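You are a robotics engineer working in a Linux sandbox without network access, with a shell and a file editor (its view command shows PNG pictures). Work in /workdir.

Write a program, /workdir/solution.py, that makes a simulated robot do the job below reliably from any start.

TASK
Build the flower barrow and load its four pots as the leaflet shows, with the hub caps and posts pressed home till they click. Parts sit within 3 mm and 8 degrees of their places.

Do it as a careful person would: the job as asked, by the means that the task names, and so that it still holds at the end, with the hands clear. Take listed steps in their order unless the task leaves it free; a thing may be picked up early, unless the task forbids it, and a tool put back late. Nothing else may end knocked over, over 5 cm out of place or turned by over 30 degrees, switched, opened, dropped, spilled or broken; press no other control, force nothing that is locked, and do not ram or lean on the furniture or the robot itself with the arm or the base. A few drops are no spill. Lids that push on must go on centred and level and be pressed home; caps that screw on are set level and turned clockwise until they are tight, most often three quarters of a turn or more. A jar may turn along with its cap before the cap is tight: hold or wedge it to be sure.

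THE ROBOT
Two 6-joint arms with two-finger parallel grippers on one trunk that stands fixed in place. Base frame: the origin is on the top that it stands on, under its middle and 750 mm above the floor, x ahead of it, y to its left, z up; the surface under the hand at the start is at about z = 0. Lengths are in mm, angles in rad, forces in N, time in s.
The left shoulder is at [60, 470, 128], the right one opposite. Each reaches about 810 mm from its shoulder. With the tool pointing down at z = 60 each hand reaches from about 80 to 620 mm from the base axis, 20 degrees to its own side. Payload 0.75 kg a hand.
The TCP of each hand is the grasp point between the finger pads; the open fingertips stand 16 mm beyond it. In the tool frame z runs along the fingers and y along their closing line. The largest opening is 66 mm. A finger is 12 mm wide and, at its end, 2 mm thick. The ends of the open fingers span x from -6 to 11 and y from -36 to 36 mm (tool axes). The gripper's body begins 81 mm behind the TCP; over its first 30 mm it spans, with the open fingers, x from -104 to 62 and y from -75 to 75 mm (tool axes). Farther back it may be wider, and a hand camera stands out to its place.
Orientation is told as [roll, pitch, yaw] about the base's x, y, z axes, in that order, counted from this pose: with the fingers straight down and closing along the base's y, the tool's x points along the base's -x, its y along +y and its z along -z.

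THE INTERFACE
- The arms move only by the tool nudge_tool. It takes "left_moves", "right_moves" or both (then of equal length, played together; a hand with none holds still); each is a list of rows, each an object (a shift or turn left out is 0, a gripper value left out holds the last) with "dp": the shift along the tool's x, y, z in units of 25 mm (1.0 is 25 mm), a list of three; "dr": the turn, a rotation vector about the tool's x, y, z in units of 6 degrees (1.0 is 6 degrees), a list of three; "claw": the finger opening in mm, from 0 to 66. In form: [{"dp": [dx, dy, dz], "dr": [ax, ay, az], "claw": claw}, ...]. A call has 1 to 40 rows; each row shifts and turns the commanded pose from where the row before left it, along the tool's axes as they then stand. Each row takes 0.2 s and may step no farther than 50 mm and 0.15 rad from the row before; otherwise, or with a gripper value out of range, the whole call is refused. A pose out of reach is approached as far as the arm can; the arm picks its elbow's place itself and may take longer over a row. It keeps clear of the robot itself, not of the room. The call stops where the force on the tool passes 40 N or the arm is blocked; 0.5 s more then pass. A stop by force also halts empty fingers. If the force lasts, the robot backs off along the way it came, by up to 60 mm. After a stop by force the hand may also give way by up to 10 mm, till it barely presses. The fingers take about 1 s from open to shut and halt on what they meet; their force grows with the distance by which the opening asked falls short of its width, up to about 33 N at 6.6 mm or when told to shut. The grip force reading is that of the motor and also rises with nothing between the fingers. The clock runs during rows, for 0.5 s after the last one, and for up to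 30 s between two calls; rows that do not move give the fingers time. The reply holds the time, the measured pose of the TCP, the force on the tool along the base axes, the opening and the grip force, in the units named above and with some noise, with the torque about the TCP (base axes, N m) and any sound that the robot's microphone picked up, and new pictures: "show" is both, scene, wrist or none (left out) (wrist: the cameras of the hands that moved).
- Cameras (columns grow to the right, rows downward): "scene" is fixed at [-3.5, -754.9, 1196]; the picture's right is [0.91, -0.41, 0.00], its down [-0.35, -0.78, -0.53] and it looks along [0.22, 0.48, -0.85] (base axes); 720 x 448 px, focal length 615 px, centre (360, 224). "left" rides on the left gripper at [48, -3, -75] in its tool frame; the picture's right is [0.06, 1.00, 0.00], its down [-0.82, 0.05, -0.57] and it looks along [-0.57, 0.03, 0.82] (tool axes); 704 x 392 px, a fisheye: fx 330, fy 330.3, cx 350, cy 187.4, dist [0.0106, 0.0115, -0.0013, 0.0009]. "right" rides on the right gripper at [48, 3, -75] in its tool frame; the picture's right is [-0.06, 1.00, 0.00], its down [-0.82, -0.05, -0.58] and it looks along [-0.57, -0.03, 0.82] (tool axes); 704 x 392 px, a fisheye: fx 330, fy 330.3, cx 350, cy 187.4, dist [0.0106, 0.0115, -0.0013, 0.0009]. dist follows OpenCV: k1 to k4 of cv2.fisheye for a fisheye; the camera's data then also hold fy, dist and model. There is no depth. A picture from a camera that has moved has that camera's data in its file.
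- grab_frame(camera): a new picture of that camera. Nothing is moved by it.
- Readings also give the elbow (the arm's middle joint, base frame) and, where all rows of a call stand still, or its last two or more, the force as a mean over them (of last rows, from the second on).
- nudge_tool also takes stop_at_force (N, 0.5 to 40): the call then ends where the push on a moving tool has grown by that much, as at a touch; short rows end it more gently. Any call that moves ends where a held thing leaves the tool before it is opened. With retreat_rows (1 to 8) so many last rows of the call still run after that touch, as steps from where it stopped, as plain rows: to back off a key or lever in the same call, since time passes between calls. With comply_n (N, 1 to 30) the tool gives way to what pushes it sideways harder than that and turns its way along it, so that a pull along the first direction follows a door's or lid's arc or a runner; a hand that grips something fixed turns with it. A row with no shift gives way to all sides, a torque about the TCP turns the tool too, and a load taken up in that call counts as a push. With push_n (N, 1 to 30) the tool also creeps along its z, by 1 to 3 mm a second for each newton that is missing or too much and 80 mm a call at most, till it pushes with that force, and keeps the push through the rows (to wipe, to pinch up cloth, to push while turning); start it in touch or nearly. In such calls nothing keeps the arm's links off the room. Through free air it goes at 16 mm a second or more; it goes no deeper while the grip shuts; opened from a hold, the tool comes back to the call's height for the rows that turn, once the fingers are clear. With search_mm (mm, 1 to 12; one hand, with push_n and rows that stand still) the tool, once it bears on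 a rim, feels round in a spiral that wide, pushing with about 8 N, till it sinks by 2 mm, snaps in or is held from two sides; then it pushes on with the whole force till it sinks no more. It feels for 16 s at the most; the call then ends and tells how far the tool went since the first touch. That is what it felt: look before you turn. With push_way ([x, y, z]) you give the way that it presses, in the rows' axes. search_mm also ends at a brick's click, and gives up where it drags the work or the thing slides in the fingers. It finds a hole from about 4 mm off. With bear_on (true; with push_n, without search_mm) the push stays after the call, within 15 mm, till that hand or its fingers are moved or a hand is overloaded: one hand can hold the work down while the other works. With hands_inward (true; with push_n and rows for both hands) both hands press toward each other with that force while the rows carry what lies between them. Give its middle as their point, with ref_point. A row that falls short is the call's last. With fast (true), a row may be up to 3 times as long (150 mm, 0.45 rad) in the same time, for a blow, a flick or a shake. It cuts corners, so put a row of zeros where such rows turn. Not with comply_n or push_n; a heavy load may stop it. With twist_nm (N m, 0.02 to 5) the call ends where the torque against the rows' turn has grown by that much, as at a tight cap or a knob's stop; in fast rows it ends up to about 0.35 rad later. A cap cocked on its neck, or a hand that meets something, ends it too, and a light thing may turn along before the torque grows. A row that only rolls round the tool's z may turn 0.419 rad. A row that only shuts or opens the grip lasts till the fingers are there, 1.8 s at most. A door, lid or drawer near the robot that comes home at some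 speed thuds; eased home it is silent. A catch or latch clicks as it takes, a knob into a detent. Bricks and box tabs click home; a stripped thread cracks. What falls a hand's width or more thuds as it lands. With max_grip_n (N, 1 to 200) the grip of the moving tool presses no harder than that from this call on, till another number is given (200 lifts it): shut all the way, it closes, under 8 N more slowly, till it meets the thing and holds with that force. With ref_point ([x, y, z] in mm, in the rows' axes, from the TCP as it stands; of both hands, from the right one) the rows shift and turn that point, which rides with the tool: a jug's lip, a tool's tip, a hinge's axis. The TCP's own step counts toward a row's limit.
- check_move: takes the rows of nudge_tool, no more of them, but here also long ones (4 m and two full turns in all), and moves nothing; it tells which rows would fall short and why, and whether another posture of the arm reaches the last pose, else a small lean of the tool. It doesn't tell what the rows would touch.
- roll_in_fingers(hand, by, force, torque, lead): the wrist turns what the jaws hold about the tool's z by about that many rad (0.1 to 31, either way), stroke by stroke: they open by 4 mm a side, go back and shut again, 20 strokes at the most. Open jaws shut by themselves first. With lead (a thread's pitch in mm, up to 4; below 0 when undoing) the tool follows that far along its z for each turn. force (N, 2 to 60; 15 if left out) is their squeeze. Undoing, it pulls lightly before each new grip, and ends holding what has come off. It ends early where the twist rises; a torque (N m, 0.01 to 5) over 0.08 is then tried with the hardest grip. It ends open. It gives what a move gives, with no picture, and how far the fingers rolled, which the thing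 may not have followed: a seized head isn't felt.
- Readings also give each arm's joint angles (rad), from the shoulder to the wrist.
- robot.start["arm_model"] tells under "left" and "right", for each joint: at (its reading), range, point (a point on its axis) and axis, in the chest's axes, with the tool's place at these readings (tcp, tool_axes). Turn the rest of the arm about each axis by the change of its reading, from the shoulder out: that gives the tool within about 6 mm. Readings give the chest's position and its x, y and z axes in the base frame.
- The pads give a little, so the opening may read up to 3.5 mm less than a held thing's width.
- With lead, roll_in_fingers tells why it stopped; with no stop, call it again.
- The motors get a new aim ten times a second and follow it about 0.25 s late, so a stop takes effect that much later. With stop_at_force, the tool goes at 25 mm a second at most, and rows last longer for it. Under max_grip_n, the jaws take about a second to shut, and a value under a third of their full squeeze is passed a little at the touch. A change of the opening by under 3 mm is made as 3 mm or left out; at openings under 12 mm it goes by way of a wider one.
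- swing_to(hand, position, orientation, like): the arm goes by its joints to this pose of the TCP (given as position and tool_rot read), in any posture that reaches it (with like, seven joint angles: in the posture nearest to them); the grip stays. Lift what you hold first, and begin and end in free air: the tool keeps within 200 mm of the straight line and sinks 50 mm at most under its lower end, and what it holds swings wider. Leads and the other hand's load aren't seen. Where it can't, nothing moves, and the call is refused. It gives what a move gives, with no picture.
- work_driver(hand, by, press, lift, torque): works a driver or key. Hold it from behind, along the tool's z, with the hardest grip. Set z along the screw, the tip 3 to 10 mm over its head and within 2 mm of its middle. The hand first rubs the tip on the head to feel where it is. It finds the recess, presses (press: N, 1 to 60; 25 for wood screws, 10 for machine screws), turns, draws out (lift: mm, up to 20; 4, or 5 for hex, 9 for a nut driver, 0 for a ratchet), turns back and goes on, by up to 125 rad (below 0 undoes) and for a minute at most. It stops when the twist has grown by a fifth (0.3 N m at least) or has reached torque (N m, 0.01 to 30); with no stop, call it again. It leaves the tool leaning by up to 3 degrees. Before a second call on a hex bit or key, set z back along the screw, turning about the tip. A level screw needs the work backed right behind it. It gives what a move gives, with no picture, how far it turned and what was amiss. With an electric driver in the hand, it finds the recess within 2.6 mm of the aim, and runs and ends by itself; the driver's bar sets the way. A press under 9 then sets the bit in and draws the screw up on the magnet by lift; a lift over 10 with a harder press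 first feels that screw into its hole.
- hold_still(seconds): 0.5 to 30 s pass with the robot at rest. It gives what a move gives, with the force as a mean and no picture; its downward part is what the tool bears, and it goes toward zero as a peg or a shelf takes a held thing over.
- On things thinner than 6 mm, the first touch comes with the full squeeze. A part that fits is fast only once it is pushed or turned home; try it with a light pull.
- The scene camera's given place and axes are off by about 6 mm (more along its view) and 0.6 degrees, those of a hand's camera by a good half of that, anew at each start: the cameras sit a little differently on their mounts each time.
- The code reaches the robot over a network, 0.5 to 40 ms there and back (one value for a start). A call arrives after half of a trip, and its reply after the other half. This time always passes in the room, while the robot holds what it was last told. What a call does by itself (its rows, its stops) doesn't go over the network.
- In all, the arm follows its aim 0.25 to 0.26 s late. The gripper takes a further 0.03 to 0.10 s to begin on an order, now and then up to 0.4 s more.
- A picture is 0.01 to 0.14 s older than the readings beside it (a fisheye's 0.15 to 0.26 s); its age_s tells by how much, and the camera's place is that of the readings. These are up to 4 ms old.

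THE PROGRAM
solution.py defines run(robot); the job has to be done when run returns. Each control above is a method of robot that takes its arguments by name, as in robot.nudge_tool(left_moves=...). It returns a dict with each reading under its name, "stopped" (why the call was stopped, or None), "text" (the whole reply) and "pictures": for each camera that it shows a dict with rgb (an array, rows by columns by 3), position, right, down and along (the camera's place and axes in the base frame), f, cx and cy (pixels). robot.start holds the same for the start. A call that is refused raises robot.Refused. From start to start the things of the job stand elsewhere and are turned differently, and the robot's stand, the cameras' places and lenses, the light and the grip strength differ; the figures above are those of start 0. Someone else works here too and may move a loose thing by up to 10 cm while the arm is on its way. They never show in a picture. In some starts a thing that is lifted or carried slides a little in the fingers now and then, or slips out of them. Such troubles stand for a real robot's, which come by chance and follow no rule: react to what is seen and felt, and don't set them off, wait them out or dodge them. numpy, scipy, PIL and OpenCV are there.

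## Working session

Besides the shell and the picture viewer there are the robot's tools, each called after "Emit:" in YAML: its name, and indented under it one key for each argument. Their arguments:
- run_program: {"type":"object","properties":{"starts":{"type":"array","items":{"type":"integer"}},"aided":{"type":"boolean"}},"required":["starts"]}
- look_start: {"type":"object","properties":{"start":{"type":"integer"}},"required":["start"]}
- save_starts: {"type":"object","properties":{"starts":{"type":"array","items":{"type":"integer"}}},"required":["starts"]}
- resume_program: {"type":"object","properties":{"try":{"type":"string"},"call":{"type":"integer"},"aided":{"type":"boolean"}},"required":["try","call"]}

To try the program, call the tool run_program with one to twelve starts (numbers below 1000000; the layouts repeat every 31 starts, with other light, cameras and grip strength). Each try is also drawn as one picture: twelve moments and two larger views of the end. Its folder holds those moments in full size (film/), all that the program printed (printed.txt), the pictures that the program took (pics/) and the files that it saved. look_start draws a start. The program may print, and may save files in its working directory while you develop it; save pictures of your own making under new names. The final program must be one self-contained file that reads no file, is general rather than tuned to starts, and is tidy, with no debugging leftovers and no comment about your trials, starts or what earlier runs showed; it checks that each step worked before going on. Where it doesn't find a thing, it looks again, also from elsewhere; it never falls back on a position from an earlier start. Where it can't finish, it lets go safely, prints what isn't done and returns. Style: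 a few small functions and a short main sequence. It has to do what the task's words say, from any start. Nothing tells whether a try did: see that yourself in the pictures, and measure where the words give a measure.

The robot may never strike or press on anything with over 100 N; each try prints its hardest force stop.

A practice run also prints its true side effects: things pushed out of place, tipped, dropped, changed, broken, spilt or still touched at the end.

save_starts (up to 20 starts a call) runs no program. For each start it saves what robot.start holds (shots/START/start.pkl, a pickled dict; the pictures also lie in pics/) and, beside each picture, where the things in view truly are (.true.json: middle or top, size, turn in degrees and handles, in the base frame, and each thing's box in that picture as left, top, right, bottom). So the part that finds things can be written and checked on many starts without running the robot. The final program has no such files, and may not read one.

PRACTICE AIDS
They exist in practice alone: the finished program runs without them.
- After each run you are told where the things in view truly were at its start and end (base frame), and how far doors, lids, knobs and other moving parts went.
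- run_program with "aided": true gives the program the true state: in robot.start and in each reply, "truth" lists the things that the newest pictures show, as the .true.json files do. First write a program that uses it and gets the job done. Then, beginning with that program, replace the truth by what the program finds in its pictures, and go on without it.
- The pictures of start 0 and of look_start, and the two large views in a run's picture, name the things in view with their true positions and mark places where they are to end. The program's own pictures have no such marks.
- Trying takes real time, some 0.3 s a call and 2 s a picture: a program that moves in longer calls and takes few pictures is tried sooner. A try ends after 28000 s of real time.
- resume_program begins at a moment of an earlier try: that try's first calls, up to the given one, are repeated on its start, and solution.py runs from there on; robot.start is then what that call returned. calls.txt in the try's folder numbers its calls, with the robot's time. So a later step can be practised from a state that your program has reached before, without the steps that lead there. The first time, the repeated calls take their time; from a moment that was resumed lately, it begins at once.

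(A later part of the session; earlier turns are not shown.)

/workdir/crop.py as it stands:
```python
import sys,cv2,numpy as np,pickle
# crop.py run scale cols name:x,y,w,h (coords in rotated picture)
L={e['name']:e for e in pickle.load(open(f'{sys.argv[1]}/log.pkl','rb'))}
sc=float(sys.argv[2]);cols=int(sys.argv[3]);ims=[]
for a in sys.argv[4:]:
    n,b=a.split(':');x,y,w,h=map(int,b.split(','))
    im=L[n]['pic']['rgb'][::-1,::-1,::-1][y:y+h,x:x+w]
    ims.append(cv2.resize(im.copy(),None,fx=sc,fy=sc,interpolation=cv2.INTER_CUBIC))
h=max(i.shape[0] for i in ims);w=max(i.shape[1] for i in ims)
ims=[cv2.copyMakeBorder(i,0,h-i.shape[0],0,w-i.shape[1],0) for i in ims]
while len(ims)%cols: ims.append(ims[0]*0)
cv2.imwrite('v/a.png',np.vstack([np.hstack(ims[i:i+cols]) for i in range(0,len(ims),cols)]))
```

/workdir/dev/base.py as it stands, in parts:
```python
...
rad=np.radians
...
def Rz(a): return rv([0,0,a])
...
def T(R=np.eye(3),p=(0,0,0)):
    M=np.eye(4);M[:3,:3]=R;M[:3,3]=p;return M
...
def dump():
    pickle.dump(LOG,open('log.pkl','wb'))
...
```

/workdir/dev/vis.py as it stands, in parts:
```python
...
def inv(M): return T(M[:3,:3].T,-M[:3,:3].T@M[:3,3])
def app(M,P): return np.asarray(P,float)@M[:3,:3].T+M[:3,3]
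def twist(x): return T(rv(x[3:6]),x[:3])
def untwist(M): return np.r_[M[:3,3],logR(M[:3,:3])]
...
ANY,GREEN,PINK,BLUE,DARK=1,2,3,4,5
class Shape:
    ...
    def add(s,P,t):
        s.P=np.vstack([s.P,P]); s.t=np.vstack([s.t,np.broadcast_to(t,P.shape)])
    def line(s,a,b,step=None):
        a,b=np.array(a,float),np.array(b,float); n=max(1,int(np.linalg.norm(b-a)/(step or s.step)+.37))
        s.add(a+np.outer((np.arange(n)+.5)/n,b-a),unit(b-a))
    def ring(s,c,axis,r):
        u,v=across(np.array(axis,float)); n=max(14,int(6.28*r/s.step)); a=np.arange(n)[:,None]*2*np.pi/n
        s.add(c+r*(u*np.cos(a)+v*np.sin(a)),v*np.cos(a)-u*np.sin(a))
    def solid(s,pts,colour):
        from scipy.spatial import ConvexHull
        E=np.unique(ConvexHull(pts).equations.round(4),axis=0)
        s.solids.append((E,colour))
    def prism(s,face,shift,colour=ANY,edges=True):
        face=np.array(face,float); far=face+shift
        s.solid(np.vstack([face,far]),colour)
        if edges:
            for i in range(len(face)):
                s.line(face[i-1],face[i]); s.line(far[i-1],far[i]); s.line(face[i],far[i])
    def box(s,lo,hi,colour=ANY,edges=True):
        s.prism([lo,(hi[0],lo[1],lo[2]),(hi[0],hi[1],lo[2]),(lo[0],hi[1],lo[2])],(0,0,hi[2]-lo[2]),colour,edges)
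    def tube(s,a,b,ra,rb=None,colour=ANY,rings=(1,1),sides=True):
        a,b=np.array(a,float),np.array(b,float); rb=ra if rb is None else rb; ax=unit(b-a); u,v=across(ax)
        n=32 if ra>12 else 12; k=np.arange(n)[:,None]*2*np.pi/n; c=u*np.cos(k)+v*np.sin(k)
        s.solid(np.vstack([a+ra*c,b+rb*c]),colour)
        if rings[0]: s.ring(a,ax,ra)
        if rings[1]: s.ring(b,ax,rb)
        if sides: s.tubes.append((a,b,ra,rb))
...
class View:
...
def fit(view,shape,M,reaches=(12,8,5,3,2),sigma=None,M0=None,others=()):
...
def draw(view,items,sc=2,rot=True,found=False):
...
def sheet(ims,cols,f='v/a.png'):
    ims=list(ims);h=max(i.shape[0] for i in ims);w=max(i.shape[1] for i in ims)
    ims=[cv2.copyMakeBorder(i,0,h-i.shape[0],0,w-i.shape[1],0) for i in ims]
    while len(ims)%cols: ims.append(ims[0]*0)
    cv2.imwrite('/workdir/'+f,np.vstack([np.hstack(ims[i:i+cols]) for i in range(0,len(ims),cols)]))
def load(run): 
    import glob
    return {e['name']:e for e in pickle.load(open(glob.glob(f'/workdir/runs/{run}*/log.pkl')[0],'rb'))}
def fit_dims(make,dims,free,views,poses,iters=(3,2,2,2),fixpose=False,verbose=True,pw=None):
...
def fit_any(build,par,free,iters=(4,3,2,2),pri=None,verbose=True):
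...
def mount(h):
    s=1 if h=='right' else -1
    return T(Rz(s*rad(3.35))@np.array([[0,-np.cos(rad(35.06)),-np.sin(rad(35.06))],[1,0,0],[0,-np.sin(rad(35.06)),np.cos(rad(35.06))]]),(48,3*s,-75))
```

View /workdir/v/a.png

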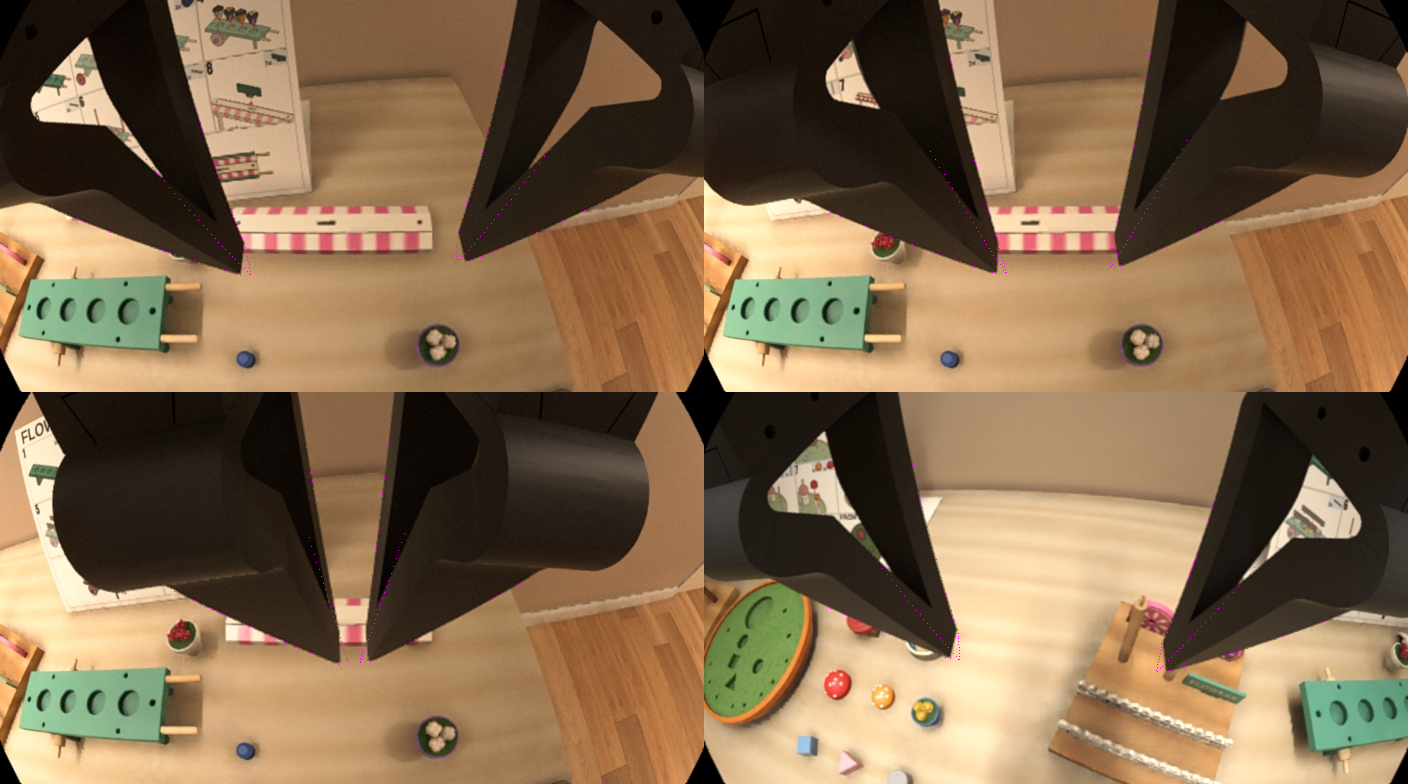

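```bash
cd /workdir/dev; cat > t4.py <<'E'
from vis import *
L=load('006')
def fingers(w,p):
    s=Shape(2)
    for k in (1,-1):
        f=lambda x,y,z:(x,k*(w/2+y),z)
        A,B,B1=f(p['xa'],p['ya'],p['za']),f(p['xb'],p['ya'],p['za']),f(p['xb'],p['ya']+p['t'],p['za'])
        A2,B2,C2=f(p['xa2'],p['ya2'],-35),f(p['xc2'],p['ya2'],-35),f(p['xc2'],p['yc2'],-35)
        s.solid(np.array([A,B,B1,A2,B2,C2,f(p['xa2'],p['yc2'],-35),f(p['xa'],p['ya']+p['t'],p['za'])]),DARK)
        s.line(A,B,.7);s.line(A,A2);s.line(B1,C2)
        if w<15: s.line(B,B2)
    return s
p=dict(xa=-1.3,ya=0,za=16.5,xb=8.1,t=1.5,xa2=-19,ya2=4,xc2=18.4,yc2=24)
for h in ('left','right'):
    for i in range(6): p[h+str(i)]=0
p.update(right0=-2,right2=4.8,left0=-1.5,left1=.8,left2=.3)
views=[(h,View(L['fing_%s_%d'%(h,w)]['pic']),L['fing_%s_%d'%(h,w)]['w']) for h in ('right','left') for w in (66,50,35,20,8)]
def he(p,h): return inv(twist(np.array([p[h+str(i)]*(1 if i<3 else .01) for i in range(6)]))@mount(h))
def build(p,hs=('left','right')): return [(v,fingers(w,p),he(p,h)) for h,v,w in views if h in hs]
geo=['xa','ya','za','xb','t','xa2','ya2','xc2','yc2']
S={h:[View(pickle.load(open(f'../shots/{s}/start.pkl','rb'))['pictures'][h]) for s in range(34)] for h in ('left','right')}
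for rnd in range(2):
  p=fit_any(build,p,geo+[h+str(i) for h in ('left','right') for i in range(6)],(6,4,3,3,2,2),pri={h+str(i):(1 if i<3 else 10) for h in ('left','right') for i in range(6)})
  sh=fingers(65.9,p);ms=[]
  for h in ('left','right'):
    X=[]
    for v in S[h]:
        M,q,n=fit(v,sh,inv(mount(h)),(30,22,16,12,8,5,3,2,2),sigma=[6,6,6,.004,.004,.004]);X.append(np.r_[untwist(inv(M)@inv(mount(h)))*[1,1,1,57,57,57],q])
    print(h,np.median(X,0).round(2),np.mean(X,0).round(2),np.std(X,0).round(2),np.sort(np.array(X)[:,-1]).round(2)[:5]);ms.append(np.mean(X,0))
sheet([draw(v,[(s,M)],3)[300:1000,500:1600] for v,s,M in [build(p)[i] for i in (0,4)]],1)
pickle.dump(p,open('fing.pkl','wb'))
E
time python3 t4.py
```

```text
{'xa': -1.39, 'ya': -0.12, 'za': 15.44, 'xb': 8.35, 't': 2.13, 'xa2': -19.75, 'ya2': 5.01, 'xc2': 18.45, 'yc2': 24.02, 'left0': -1.54, 'left1': 0.75, 'left2': 0.35, 'left3': 0.24, 'left4': 0.07, 'left5': -0.54, 'right0': -1.96, 'right1': -0.53, 'right2': 4.75, 'right3': 0.31, 'right4': -0.08, 'right5': 0.35} good 0.95 rms 0.17
left [ 0.19  0.91  0.07 -0.14 -0.14 -0.15  1.  ] [ 0.01  0.86 -0.52 -0.11 -0.1  -0.17  0.99] [2.98 1.42 3.44 0.14 0.16 0.14 0.01] [0.93 0.96 0.97 0.98 0.98]
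right [-0.08 -0.37 -0.34  0.02 -0.15  0.1   0.99] [-0.19 -0.16 -0.27  0.02 -0.12  0.11  0.99] [2.97 2.15 3.49 0.15 0.13 0.18 0.01] [0.96 0.97 0.97 0.98 0.99]
{'xa': -1.38, 'ya': -0.13, 'za': 15.43, 'xb': 8.37, 't': 2.1, 'xa2': -19.76, 'ya2': 5.01, 'xc2': 18.45, 'yc2': 24.03, 'left0': -1.53, 'left1': 0.74, 'left2': 0.34, 'left3': 0.21, 'left4': 0.08, 'left5': -0.6, 'right0': -1.97, 'right1': -0.53, 'right2': 4.75, 'right3': 0.39, 'right4': -0.1, 'right5': 0.43} good 0.94 rms 0.16
left [ 0.19  0.9   0.07 -0.14 -0.15 -0.15  1.  ] [ 0.01  0.86 -0.52 -0.12 -0.1  -0.17  0.99] [2.98 1.42 3.44 0.14 0.16 0.14 0.01] [0.93 0.96 0.97 0.98 0.98]
right [-0.08 -0.37 -0.34  0.02 -0.15  0.1   0.99] [-0.19 -0.16 -0.27  0.02 -0.12  0.11  0.99] [2.97 2.15 3.49 0.15 0.13 0.18 0.01] [0.96 0.97 0.97 0.99 0.99]
real	0m6.790s
user	0m6.153s
sys	0m0.829s
```

View /workdir/v/a.png

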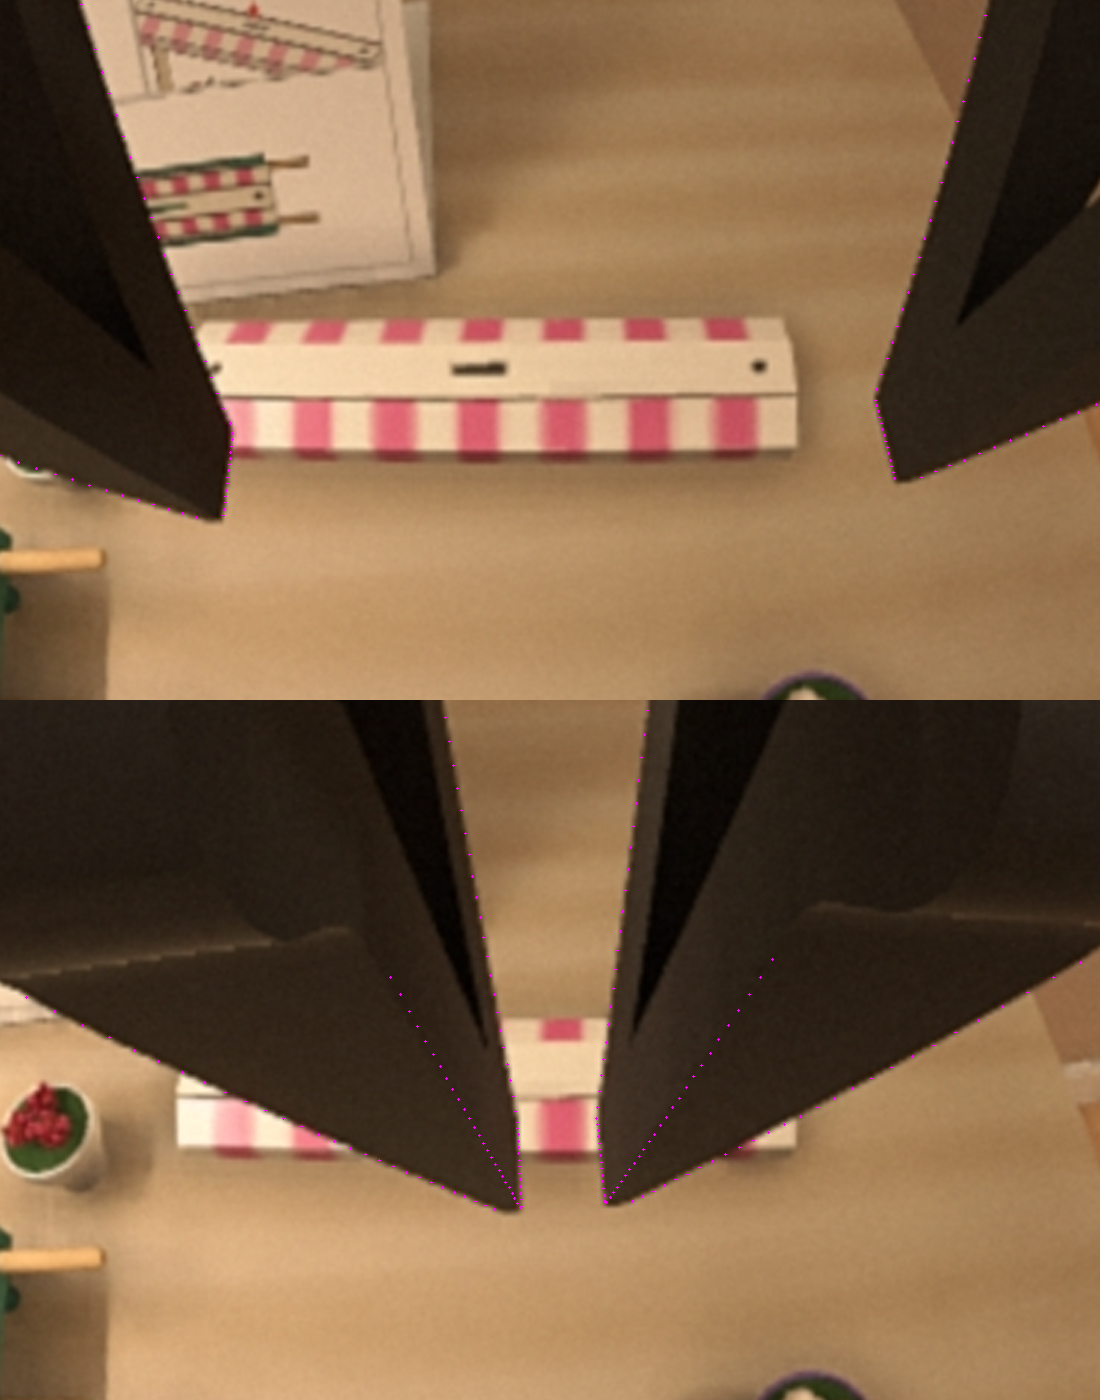

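```bash
cd /workdir/dev; cat >> vis.py <<'E'
def fingers(w,roots=True):
    s=Shape(2)
    for k in (1,-1):
        def layer(x0,x1,y0,y1,z): return [(x,k*(w/2+y),z) for x in (x0,x1) for y in (y0,y1)]
        tip,mid=layer(-1.4,8.4,-.1,2,15.5),layer(-19.8,18.4,5,24,-35)
        s.solid(np.array(tip+mid),DARK)
        if roots: s.solid(np.array(mid+layer(-32,34,7,45,-70)),DARK)
        s.line(tip[0],tip[2],.7); s.line(tip[0],mid[0]); s.line(tip[3],mid[3])
    return s
def handeye(v,h,w=65.9):
    M,q,n=fit(v,fingers(w,False),inv(mount(h)),(30,22,16,12,8,5,3,2,2),sigma=[6,6,6,.004,.004,.004]); return inv(M)
_HE={}
def eview(e,L=None):
    v=View(e['pic'])
    k=(e['h'],id(L))
    if k not in _HE:
        e0=[x for x in L.values() if x['h']==e['h'] and x['w']>65][0]; _HE[k]=handeye(View(e0['pic']),e['h'],e0['w'])
    v.he=_HE[k]; v.blockers=[(fingers(e['w']),inv(v.he),.8)]; v.tool=T(e['R'],e['p']); v.pose=v.tool@v.he
    return v
E
cat > t2.py <<'E'
from vis import *
L=load('005')
D0=dict(L=120,W=40,H=54,th=12,px=108,rx=65,ry=32,rr=15.2,p1=25,p2=75,hr=3,hp=3.6,ax=-55,az=30,bw=7,by=40,cy=52,cr=8,ay=72,ar=3,lx=100,ly=28,lr=5,hy=28,hz=48,hl=162,hrr=4,rz=.5,hh=.8,z0=0)
def body(L,W,H,th,px,rx,ry,rr,p1,p2,hr,hp,ax,az,bw,by,cy,cr,ay,ar,lx,ly,lr,hy,hz,hl,hrr,rz,hh,z0):
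    s=Shape(3)
    s.box((-L,-W,H-th),(L,W,H),GREEN)
    s.box((ax-bw,-by,z0),(ax+bw,by,H-th),GREEN)
    for k in (1,-1):
        s.ring((k*px,0,H-.2),(0,0,1),hp)
        for j in (1,-1): s.ring((k*rx,j*ry,H-.2),(0,0,1),hr)
        for p in (p1,p2): s.ring((k*p,0,H-.2),(0,0,1),rr)
        s.tube((ax,k*by,az),(ax,k*cy,az),cr,rings=(0,1)); s.tube((ax,k*cy,az),(ax,k*ay,az),ar,rings=(0,1))
        s.tube((lx,k*ly,z0),(lx,k*ly,H-th),lr,colour=GREEN,rings=(1,0))
        s.tube((L,k*hy,hz),(hl,k*hy,hz),hrr,rings=(0,1))
    return s
if __name__=='__main__':
  M0=T(Rz(rad(-90)),(295,20,0))
  views=[];poses=[]
  sh=body(**D0)
  for n in ['body%d'%i for i in (0,1,2,3,4,6,7,8,9)]:
    v=eview(L[n],L);M=inv(v.pose)@twist(np.array([6,-14,-8,-.01,-.035,.05]))@M0
    M,q,k=fit(v,sh,M,(30,20,14,10,6,4,3));print(n,q,k,(untwist(v.pose@M@inv(M0))*[1,1,1,57,57,57]).round(1))
    views.append(v);poses.append(M)
  d,poses=fit_dims(body,D0,[k for k in D0 if k not in('W','H','rz','hh')],views,poses,(8,6,5,4,3,3,2,2,2))
  sheet([draw(v,[(body(**d),M)],2)[y:y+480] for v,M,y in [(views[i],poses[i],y) for i,y in ((2,304),(5,250),(6,280),(7,304))]],1)
  pickle.dump((d,poses),open('body.pkl','wb'))
E
time python3 t2.py
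```

```text
body0 0.7588532883642496 450 [  9.3 -12.3 -10.7  -0.6  -2.1   2.5]
body1 0.9204545454545454 405 [  8.9 -16.2 -12.5  -1.2  -2.2   2.7]
body2 0.9095022624434389 402 [  6.7 -11.5 -14.1  -0.4  -2.1   2.4]
body3 0.847769028871391 323 [  1.6 -19.8 -16.6  -0.4  -2.4   3.5]
body4 0.8567567567567568 317 [  5.  -15.5 -16.   -0.4  -2.4   3. ]
body6 0.6573816155988857 236 [  8.  -10.8  -4.8  -1.5  -2.3   3.4]
body7 0.7150259067357513 276 [ -1.7 -15.5  -8.6  -1.4  -1.9   4.5]
body8 0.6997885835095138 331 [ 4.8 -9.8 -3.8 -1.2 -2.   3.6]
body9 0.24181818181818182 133 [ -9.9 -43.6  20.   -4.2   4.    7.6]
{'L': 119.8, 'W': 40.0, 'H': 54.0, 'th': 10.95, 'px': 107.85, 'rx': 64.81, 'ry': 31.88, 'rr': 15.04, 'p1': 24.84, 'p2': 74.65, 'hr': 2.81, 'hp': 3.72, 'ax': -54.89, 'az': 30.14, 'bw': 8.77, 'by': 39.81, 'cy': 51.76, 'cr': 8.01, 'ay': 67.72, 'ar': 3.01, 'lx': 94.96, 'ly': 29.41, 'lr': 5.86, 'hy': 28.38, 'hz': 48.38, 'hl': 161.23, 'hrr': 3.46, 'rz': 0.5, 'hh': 0.8, 'z0': 1.05} [0.79 0.95 0.93 0.91 0.91 0.83 0.81 0.91 0.23]
real	0m3.638s
user	0m6.138s
sys	0m0.132s
```

View /workdir/v/a.png

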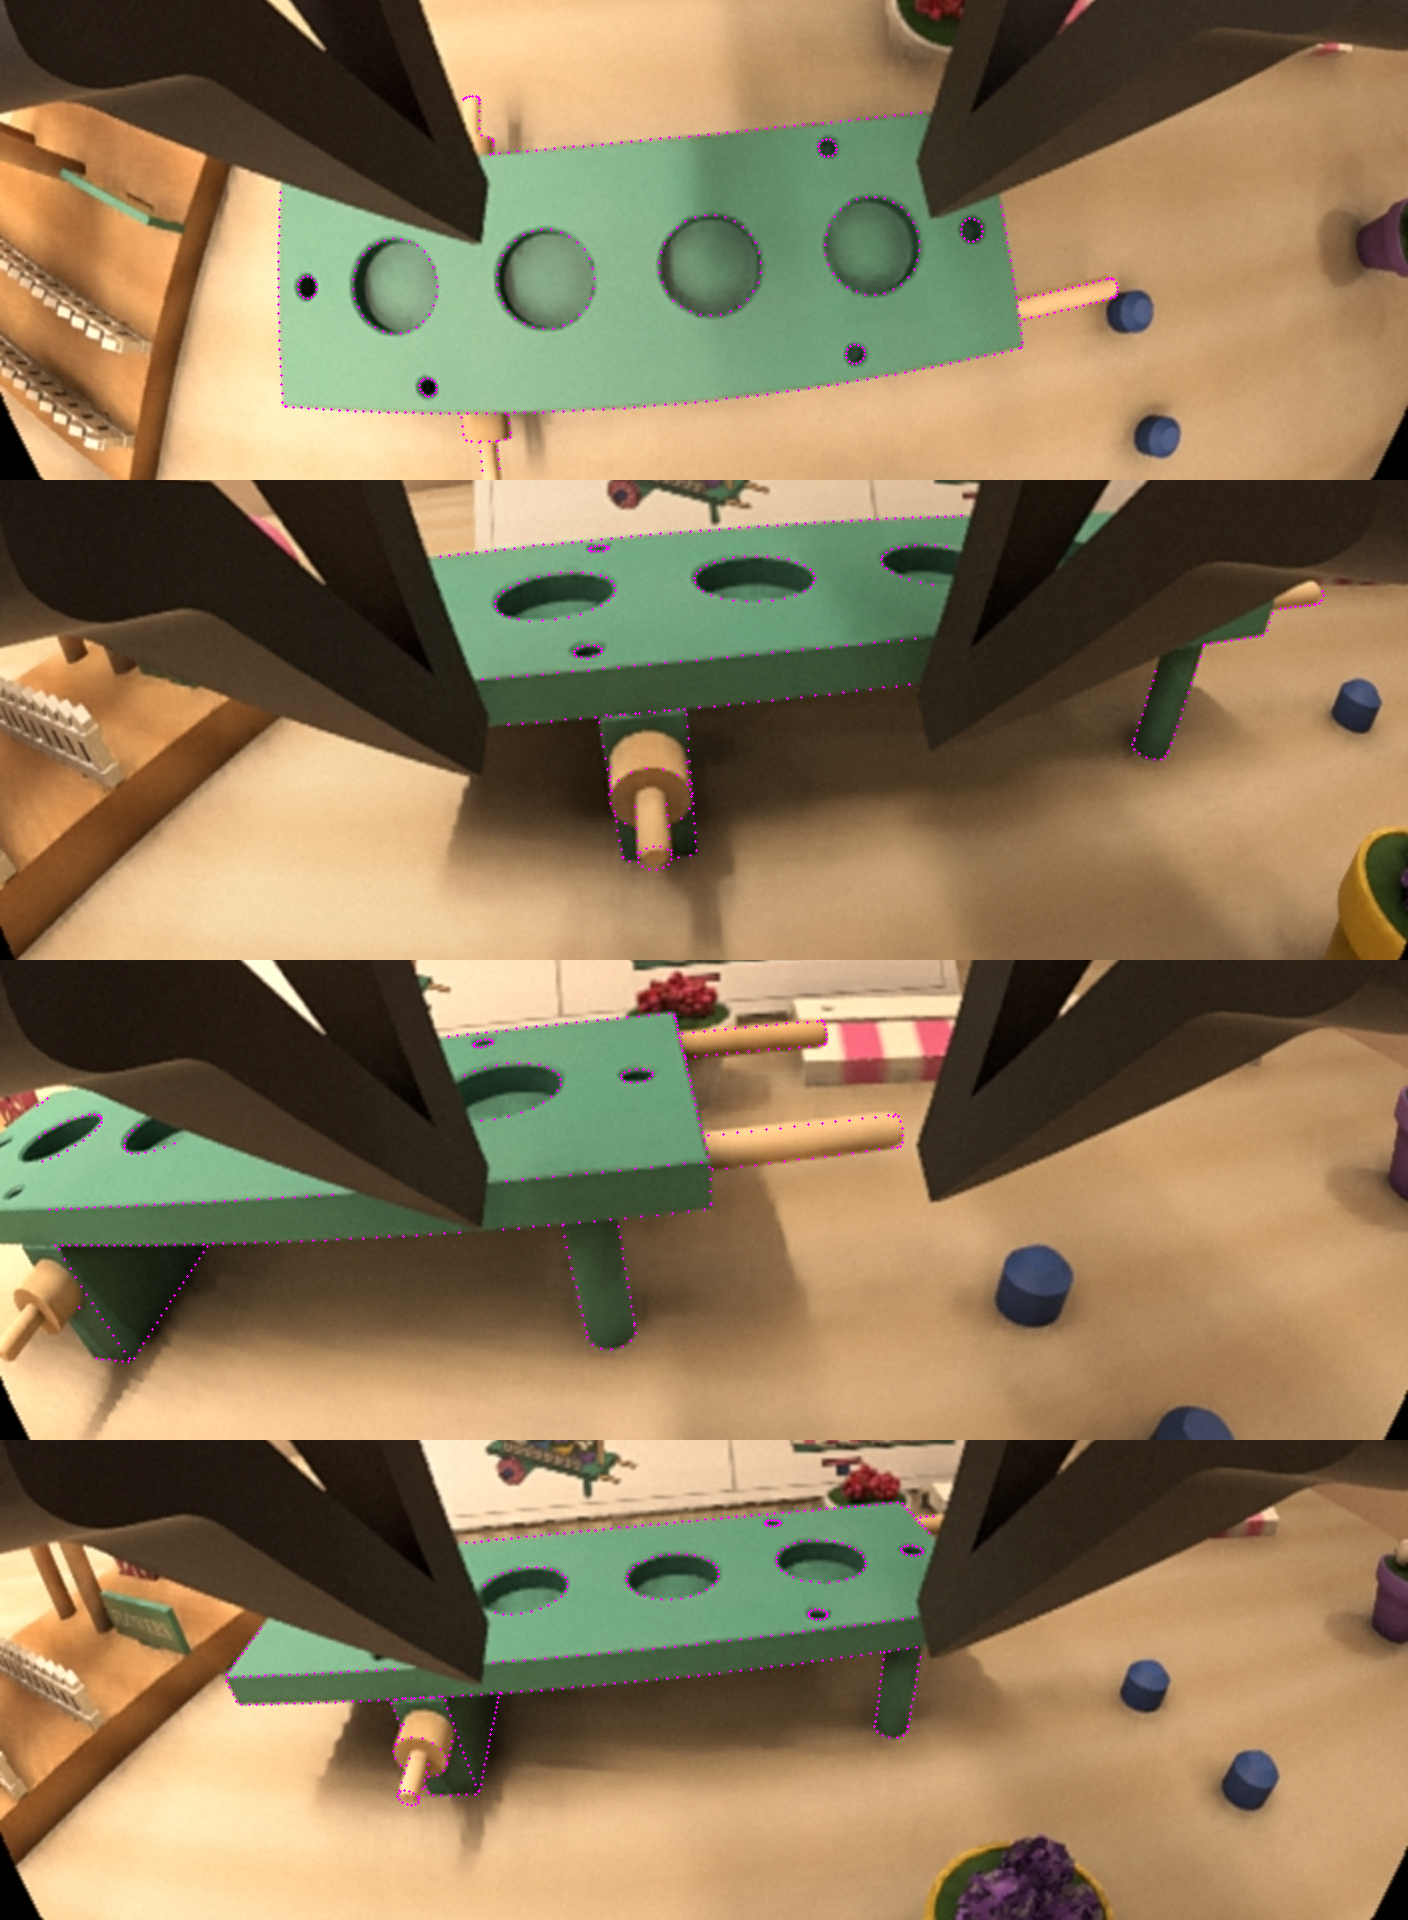

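```bash
cd /workdir/dev; cat > t5.py <<'E'
from vis import *
import json
acc={}
for s in range(31):
    T_={}
    for c in ['scene','left','right']:
        for t in json.load(open(f'../shots/{s}/pics/000_{c}.true.json'))['things']: T_[(t['name'],tuple(t['centre']))]=t
    b=[t for t in T_.values() if t['name']=='drilled block']
    if not b: continue
    b=b[0];Mi=inv(T(Rz(rad(b['yaw'])),b['centre'][:2]+[0]))
    for t in T_.values():
        if t['name'] in('pink wheel','picket rail','shop sign','awning post'):
            p=app(Mi,t['centre']);k=(t['name'],round(p[0]/25),round(p[1]/25));acc.setdefault(k,[]).append(np.r_[p,t['yaw']-b['yaw'],t['tilt'],t['foot_top_z']])
for k,v in sorted(acc.items()): print(k,len(v),np.mean(v,0).round(1),np.std(v,0).round(1))
E
python3 t5.py; cd ..; python3 crop.py runs/005_start14 5 1 blk2:150,205,280,140 blk3:210,260,280,90
```

```text
('awning post', -2, 1) 27 [-54.8  25.   74.    0.    0.   12.  136. ] [0.4 0.5 0.  0.  0.  0.  0. ]
('awning post', 0, 1) 27 [1.00e-01 2.49e+01 7.40e+01 0.00e+00 0.00e+00 1.20e+01 1.36e+02] [0.3 0.3 0.  0.  0.  0.  0. ]
('picket rail', 0, -3) 27 [  0.1 -75.1  28.    0.    0.   12.   45. ] [0.6 0.4 0.  0.  0.  0.  0. ]
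('picket rail', 0, -1) 27 [  0.1 -30.   28.    0.    0.   12.   45. ] [0.4 0.4 0.  0.  0.  0.  0. ]
('pink wheel', -2, 3) 27 [-40.1  77.9  37.    0.   90.    5.   69. ] [0.5 0.4 0.  0.  0.  0.  0. ]
('pink wheel', 2, 3) 27 [46.  77.9 37.   0.  90.   5.  69. ] [0.5 0.5 0.  0.  0.  0.  0. ]
('shop sign', 2, 1) 27 [52.1 24.8 28.   0.   0.  11.  44. ] [0.4 0.4 0.  0.  0.  0.  0. ]
```

View /workdir/v/a.png

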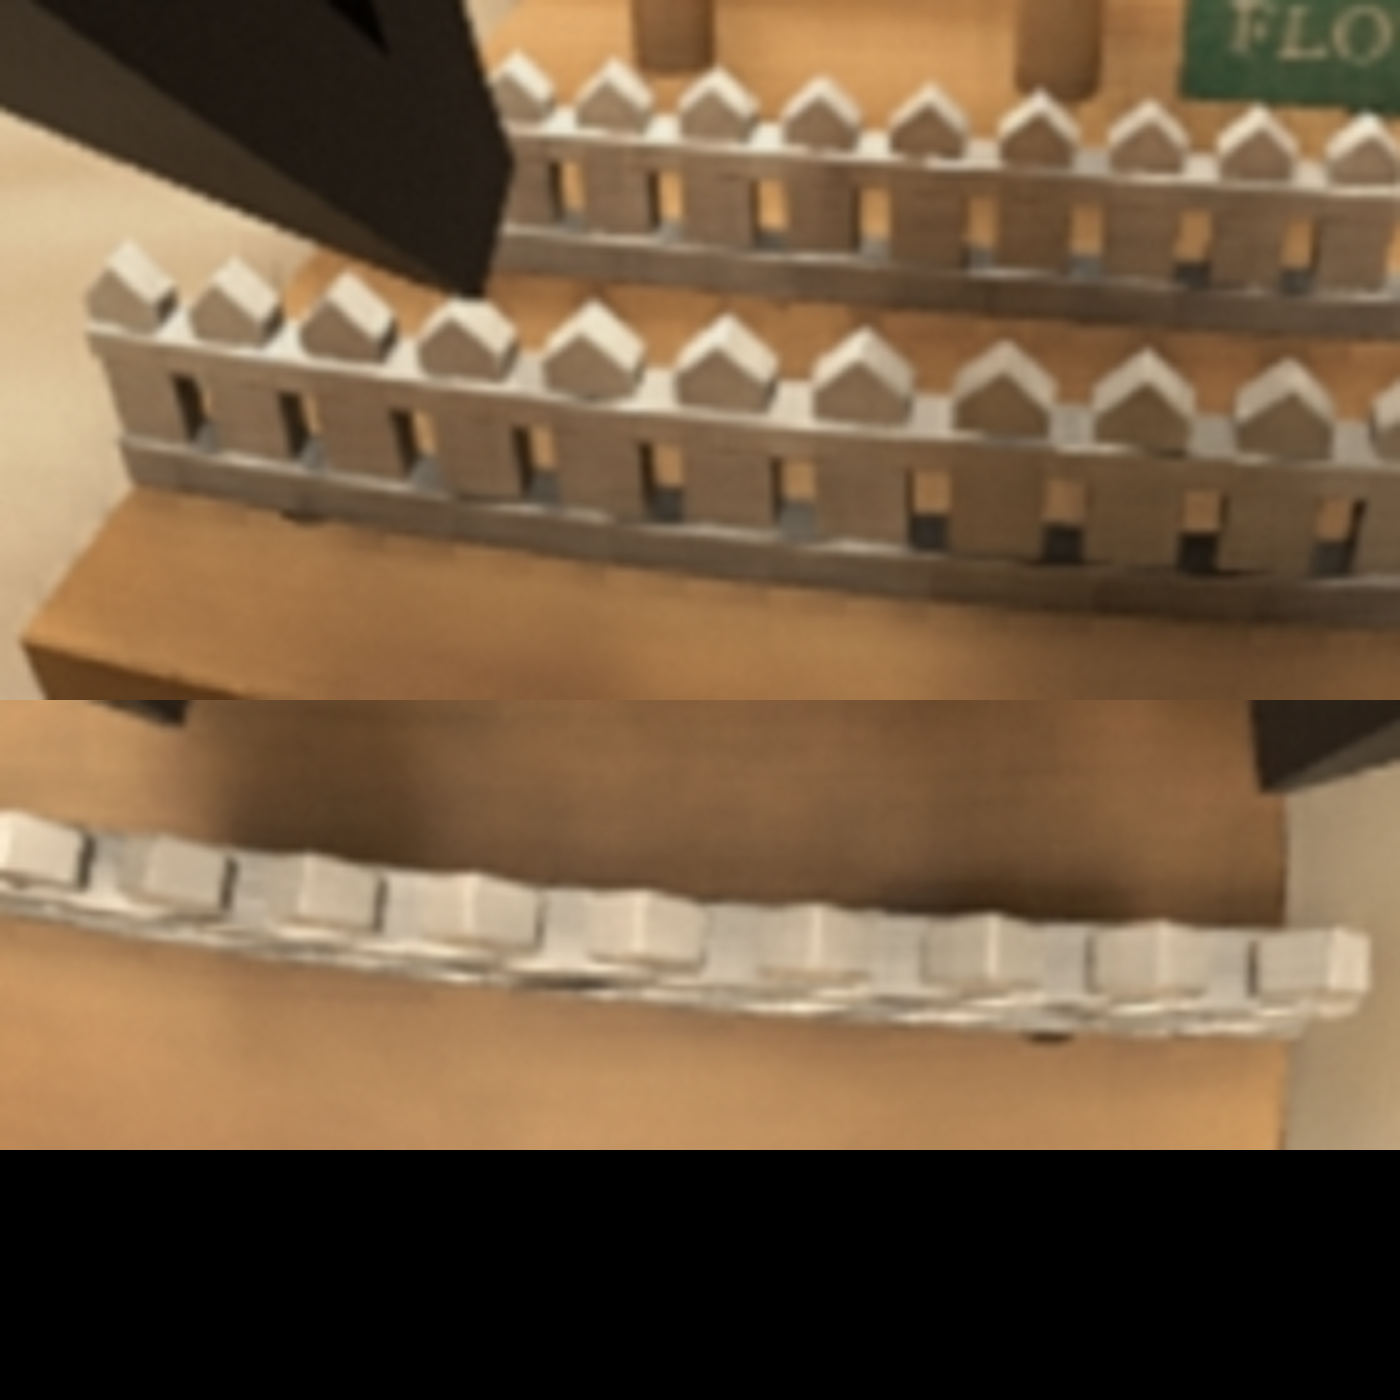

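```bash
cd /workdir/dev; cat > t6.py <<'E'
from vis import *
L=load('005')
def merge(s,o,M):
    s.add(app(M,o.P),o.t@M[:3,:3].T)
    for E,c in o.solids:
        n=E[:,:3]@M[:3,:3].T; s.solids.append((np.c_[n,E[:,3]-n@M[:3,3]],c))
    s.tubes+=[(app(M,a),app(M,b),ra,rb) for a,b,ra,rb in o.tubes]
def rail(d):
    s=Shape(3)
    s.box((-85,-3,0),(85,3,d['b1'])); s.box((-85,-d['bt'],d['b2']),(85,d['bt'],d['b3']))
    for i in range(14):
        x=(i-6.5)*d['pitch'];w=d['pw'];t=d['pt']
        s.prism([(x-w,-t,d['b1']),(x+w,-t,d['b1']),(x+w,-t,d['p1']),(x,-t,d['p2']),(x-w,-t,d['p1'])],(0,2*t,0))
    return s
def wheel(d):
    s=Shape(2.5); s.tube((0,-4,0),(0,4,0),d['wr'],colour=PINK)
    for k in(1,-1):
        for r in ('w1','w2','wh'): s.ring((0,4*k,0),(0,1,0),d[r])
    return s
def post(d):
    s=Shape(3); s.tube((0,0,0),(0,0,d['ph']),d['pr'],rings=(1,1)); s.tube((0,0,d['ph']),(0,0,d['ph2']),d['pr2'],rings=(0,0));return s
def sign(d):
    s=Shape(2.5); s.box((-d['sl'],-2,d['s0']),(d['sl'],2,d['s1']),GREEN);return s
def block(**d):
    s=Shape(4); s.box((-85,-100,0),(85,100,20))
    for y in (-75,-30): merge(s,rail(d),T(p=(0,y,20)))
    for x in (-40,46): merge(s,wheel(d),T(p=(x,78,d['wz'])))
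    for x in (-55,0): merge(s,post(d),T(p=(x,25,20)))
    merge(s,sign(d),T(p=(52,25,20)))
    return s
D0=dict(b1=5,bt=3,b2=14,b3=18,pitch=12.42,pw=4.2,pt=2.5,p1=20.5,p2=24.6,wr=29,w1=26.3,w2=24.8,wh=3.5,wz=37,ph=106,pr=6,ph2=115,pr2=2.5,sl=35,s0=.5,s1=24)
if __name__=='__main__':
  M0=T(Rz(rad(-109)),(327,307,0)); views=[];poses=[];sh=block(**D0)
  for n in ['blk%d'%i for i in (0,1,2,3,4,8)]:
    v=eview(L[n],L);best=None
    for dx in (-12,0,12):
      for dy in (-12,0,12):
        r=fit(v,sh,inv(v.pose)@T(p=(dx,dy,0))@M0,(14,10,6,4,3))
        if best is None or r[1]>best[1]: best=r
    M,q,k=best;print(n,q,k,(untwist(v.pose@M@inv(M0))*[1,1,1,57,57,57]).round(1))
    views.append(v);poses.append(M)
  d,poses=fit_dims(block,D0,list(D0),views,poses,(4,3,3,2,2,2))
  sheet([draw(v,[(block(**d),M)],3)[y:y+h,400:1700] for v,M,y,h in [(views[i],poses[i],y,h) for i,y,h in ((2,120,1000),(4,400,600))]],1)
E
time python3 t6.py
```

```text
blk0 0.5926708949964764 841 [-23.2   5.7  20.7  -1.6   1.7  -2.6]
blk1 0.5835336538461539 971 [-26.8  12.6  23.2  -1.2   3.1  -2.7]
blk2 0.3648796498905908 667 [-9.1  6.2 12.3  1.3  3.6 -0.8]
blk3 0.44542974079126874 653 [-15.9  11.   23.8  -2.2   2.4  -2.5]
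blk4 0.5187601957585645 318 [-6.6  8.4  3.2  0.5  1.2 -1.1]
blk8 0.3348467650397276 590 [-6.2  4.4  6.  -1.6 -0.4 -1. ]
{'b1': 5.09, 'bt': 2.92, 'b2': 13.93, 'b3': 18.02, 'pitch': 12.41, 'pw': 4.09, 'pt': 2.44, 'p1': 20.66, 'p2': 24.11, 'wr': 28.77, 'w1': 25.75, 'w2': 23.43, 'wh': 3.93, 'wz': 36.29, 'ph': 105.37, 'pr': 5.94, 'ph2': 115.0, 'pr2': 2.27, 'sl': 34.95, 's0': -0.12, 's1': 23.36} [0.75 0.64 0.46 0.47 0.62 0.35]
real	0m13.460s
user	0m15.479s
sys	0m0.060s
```

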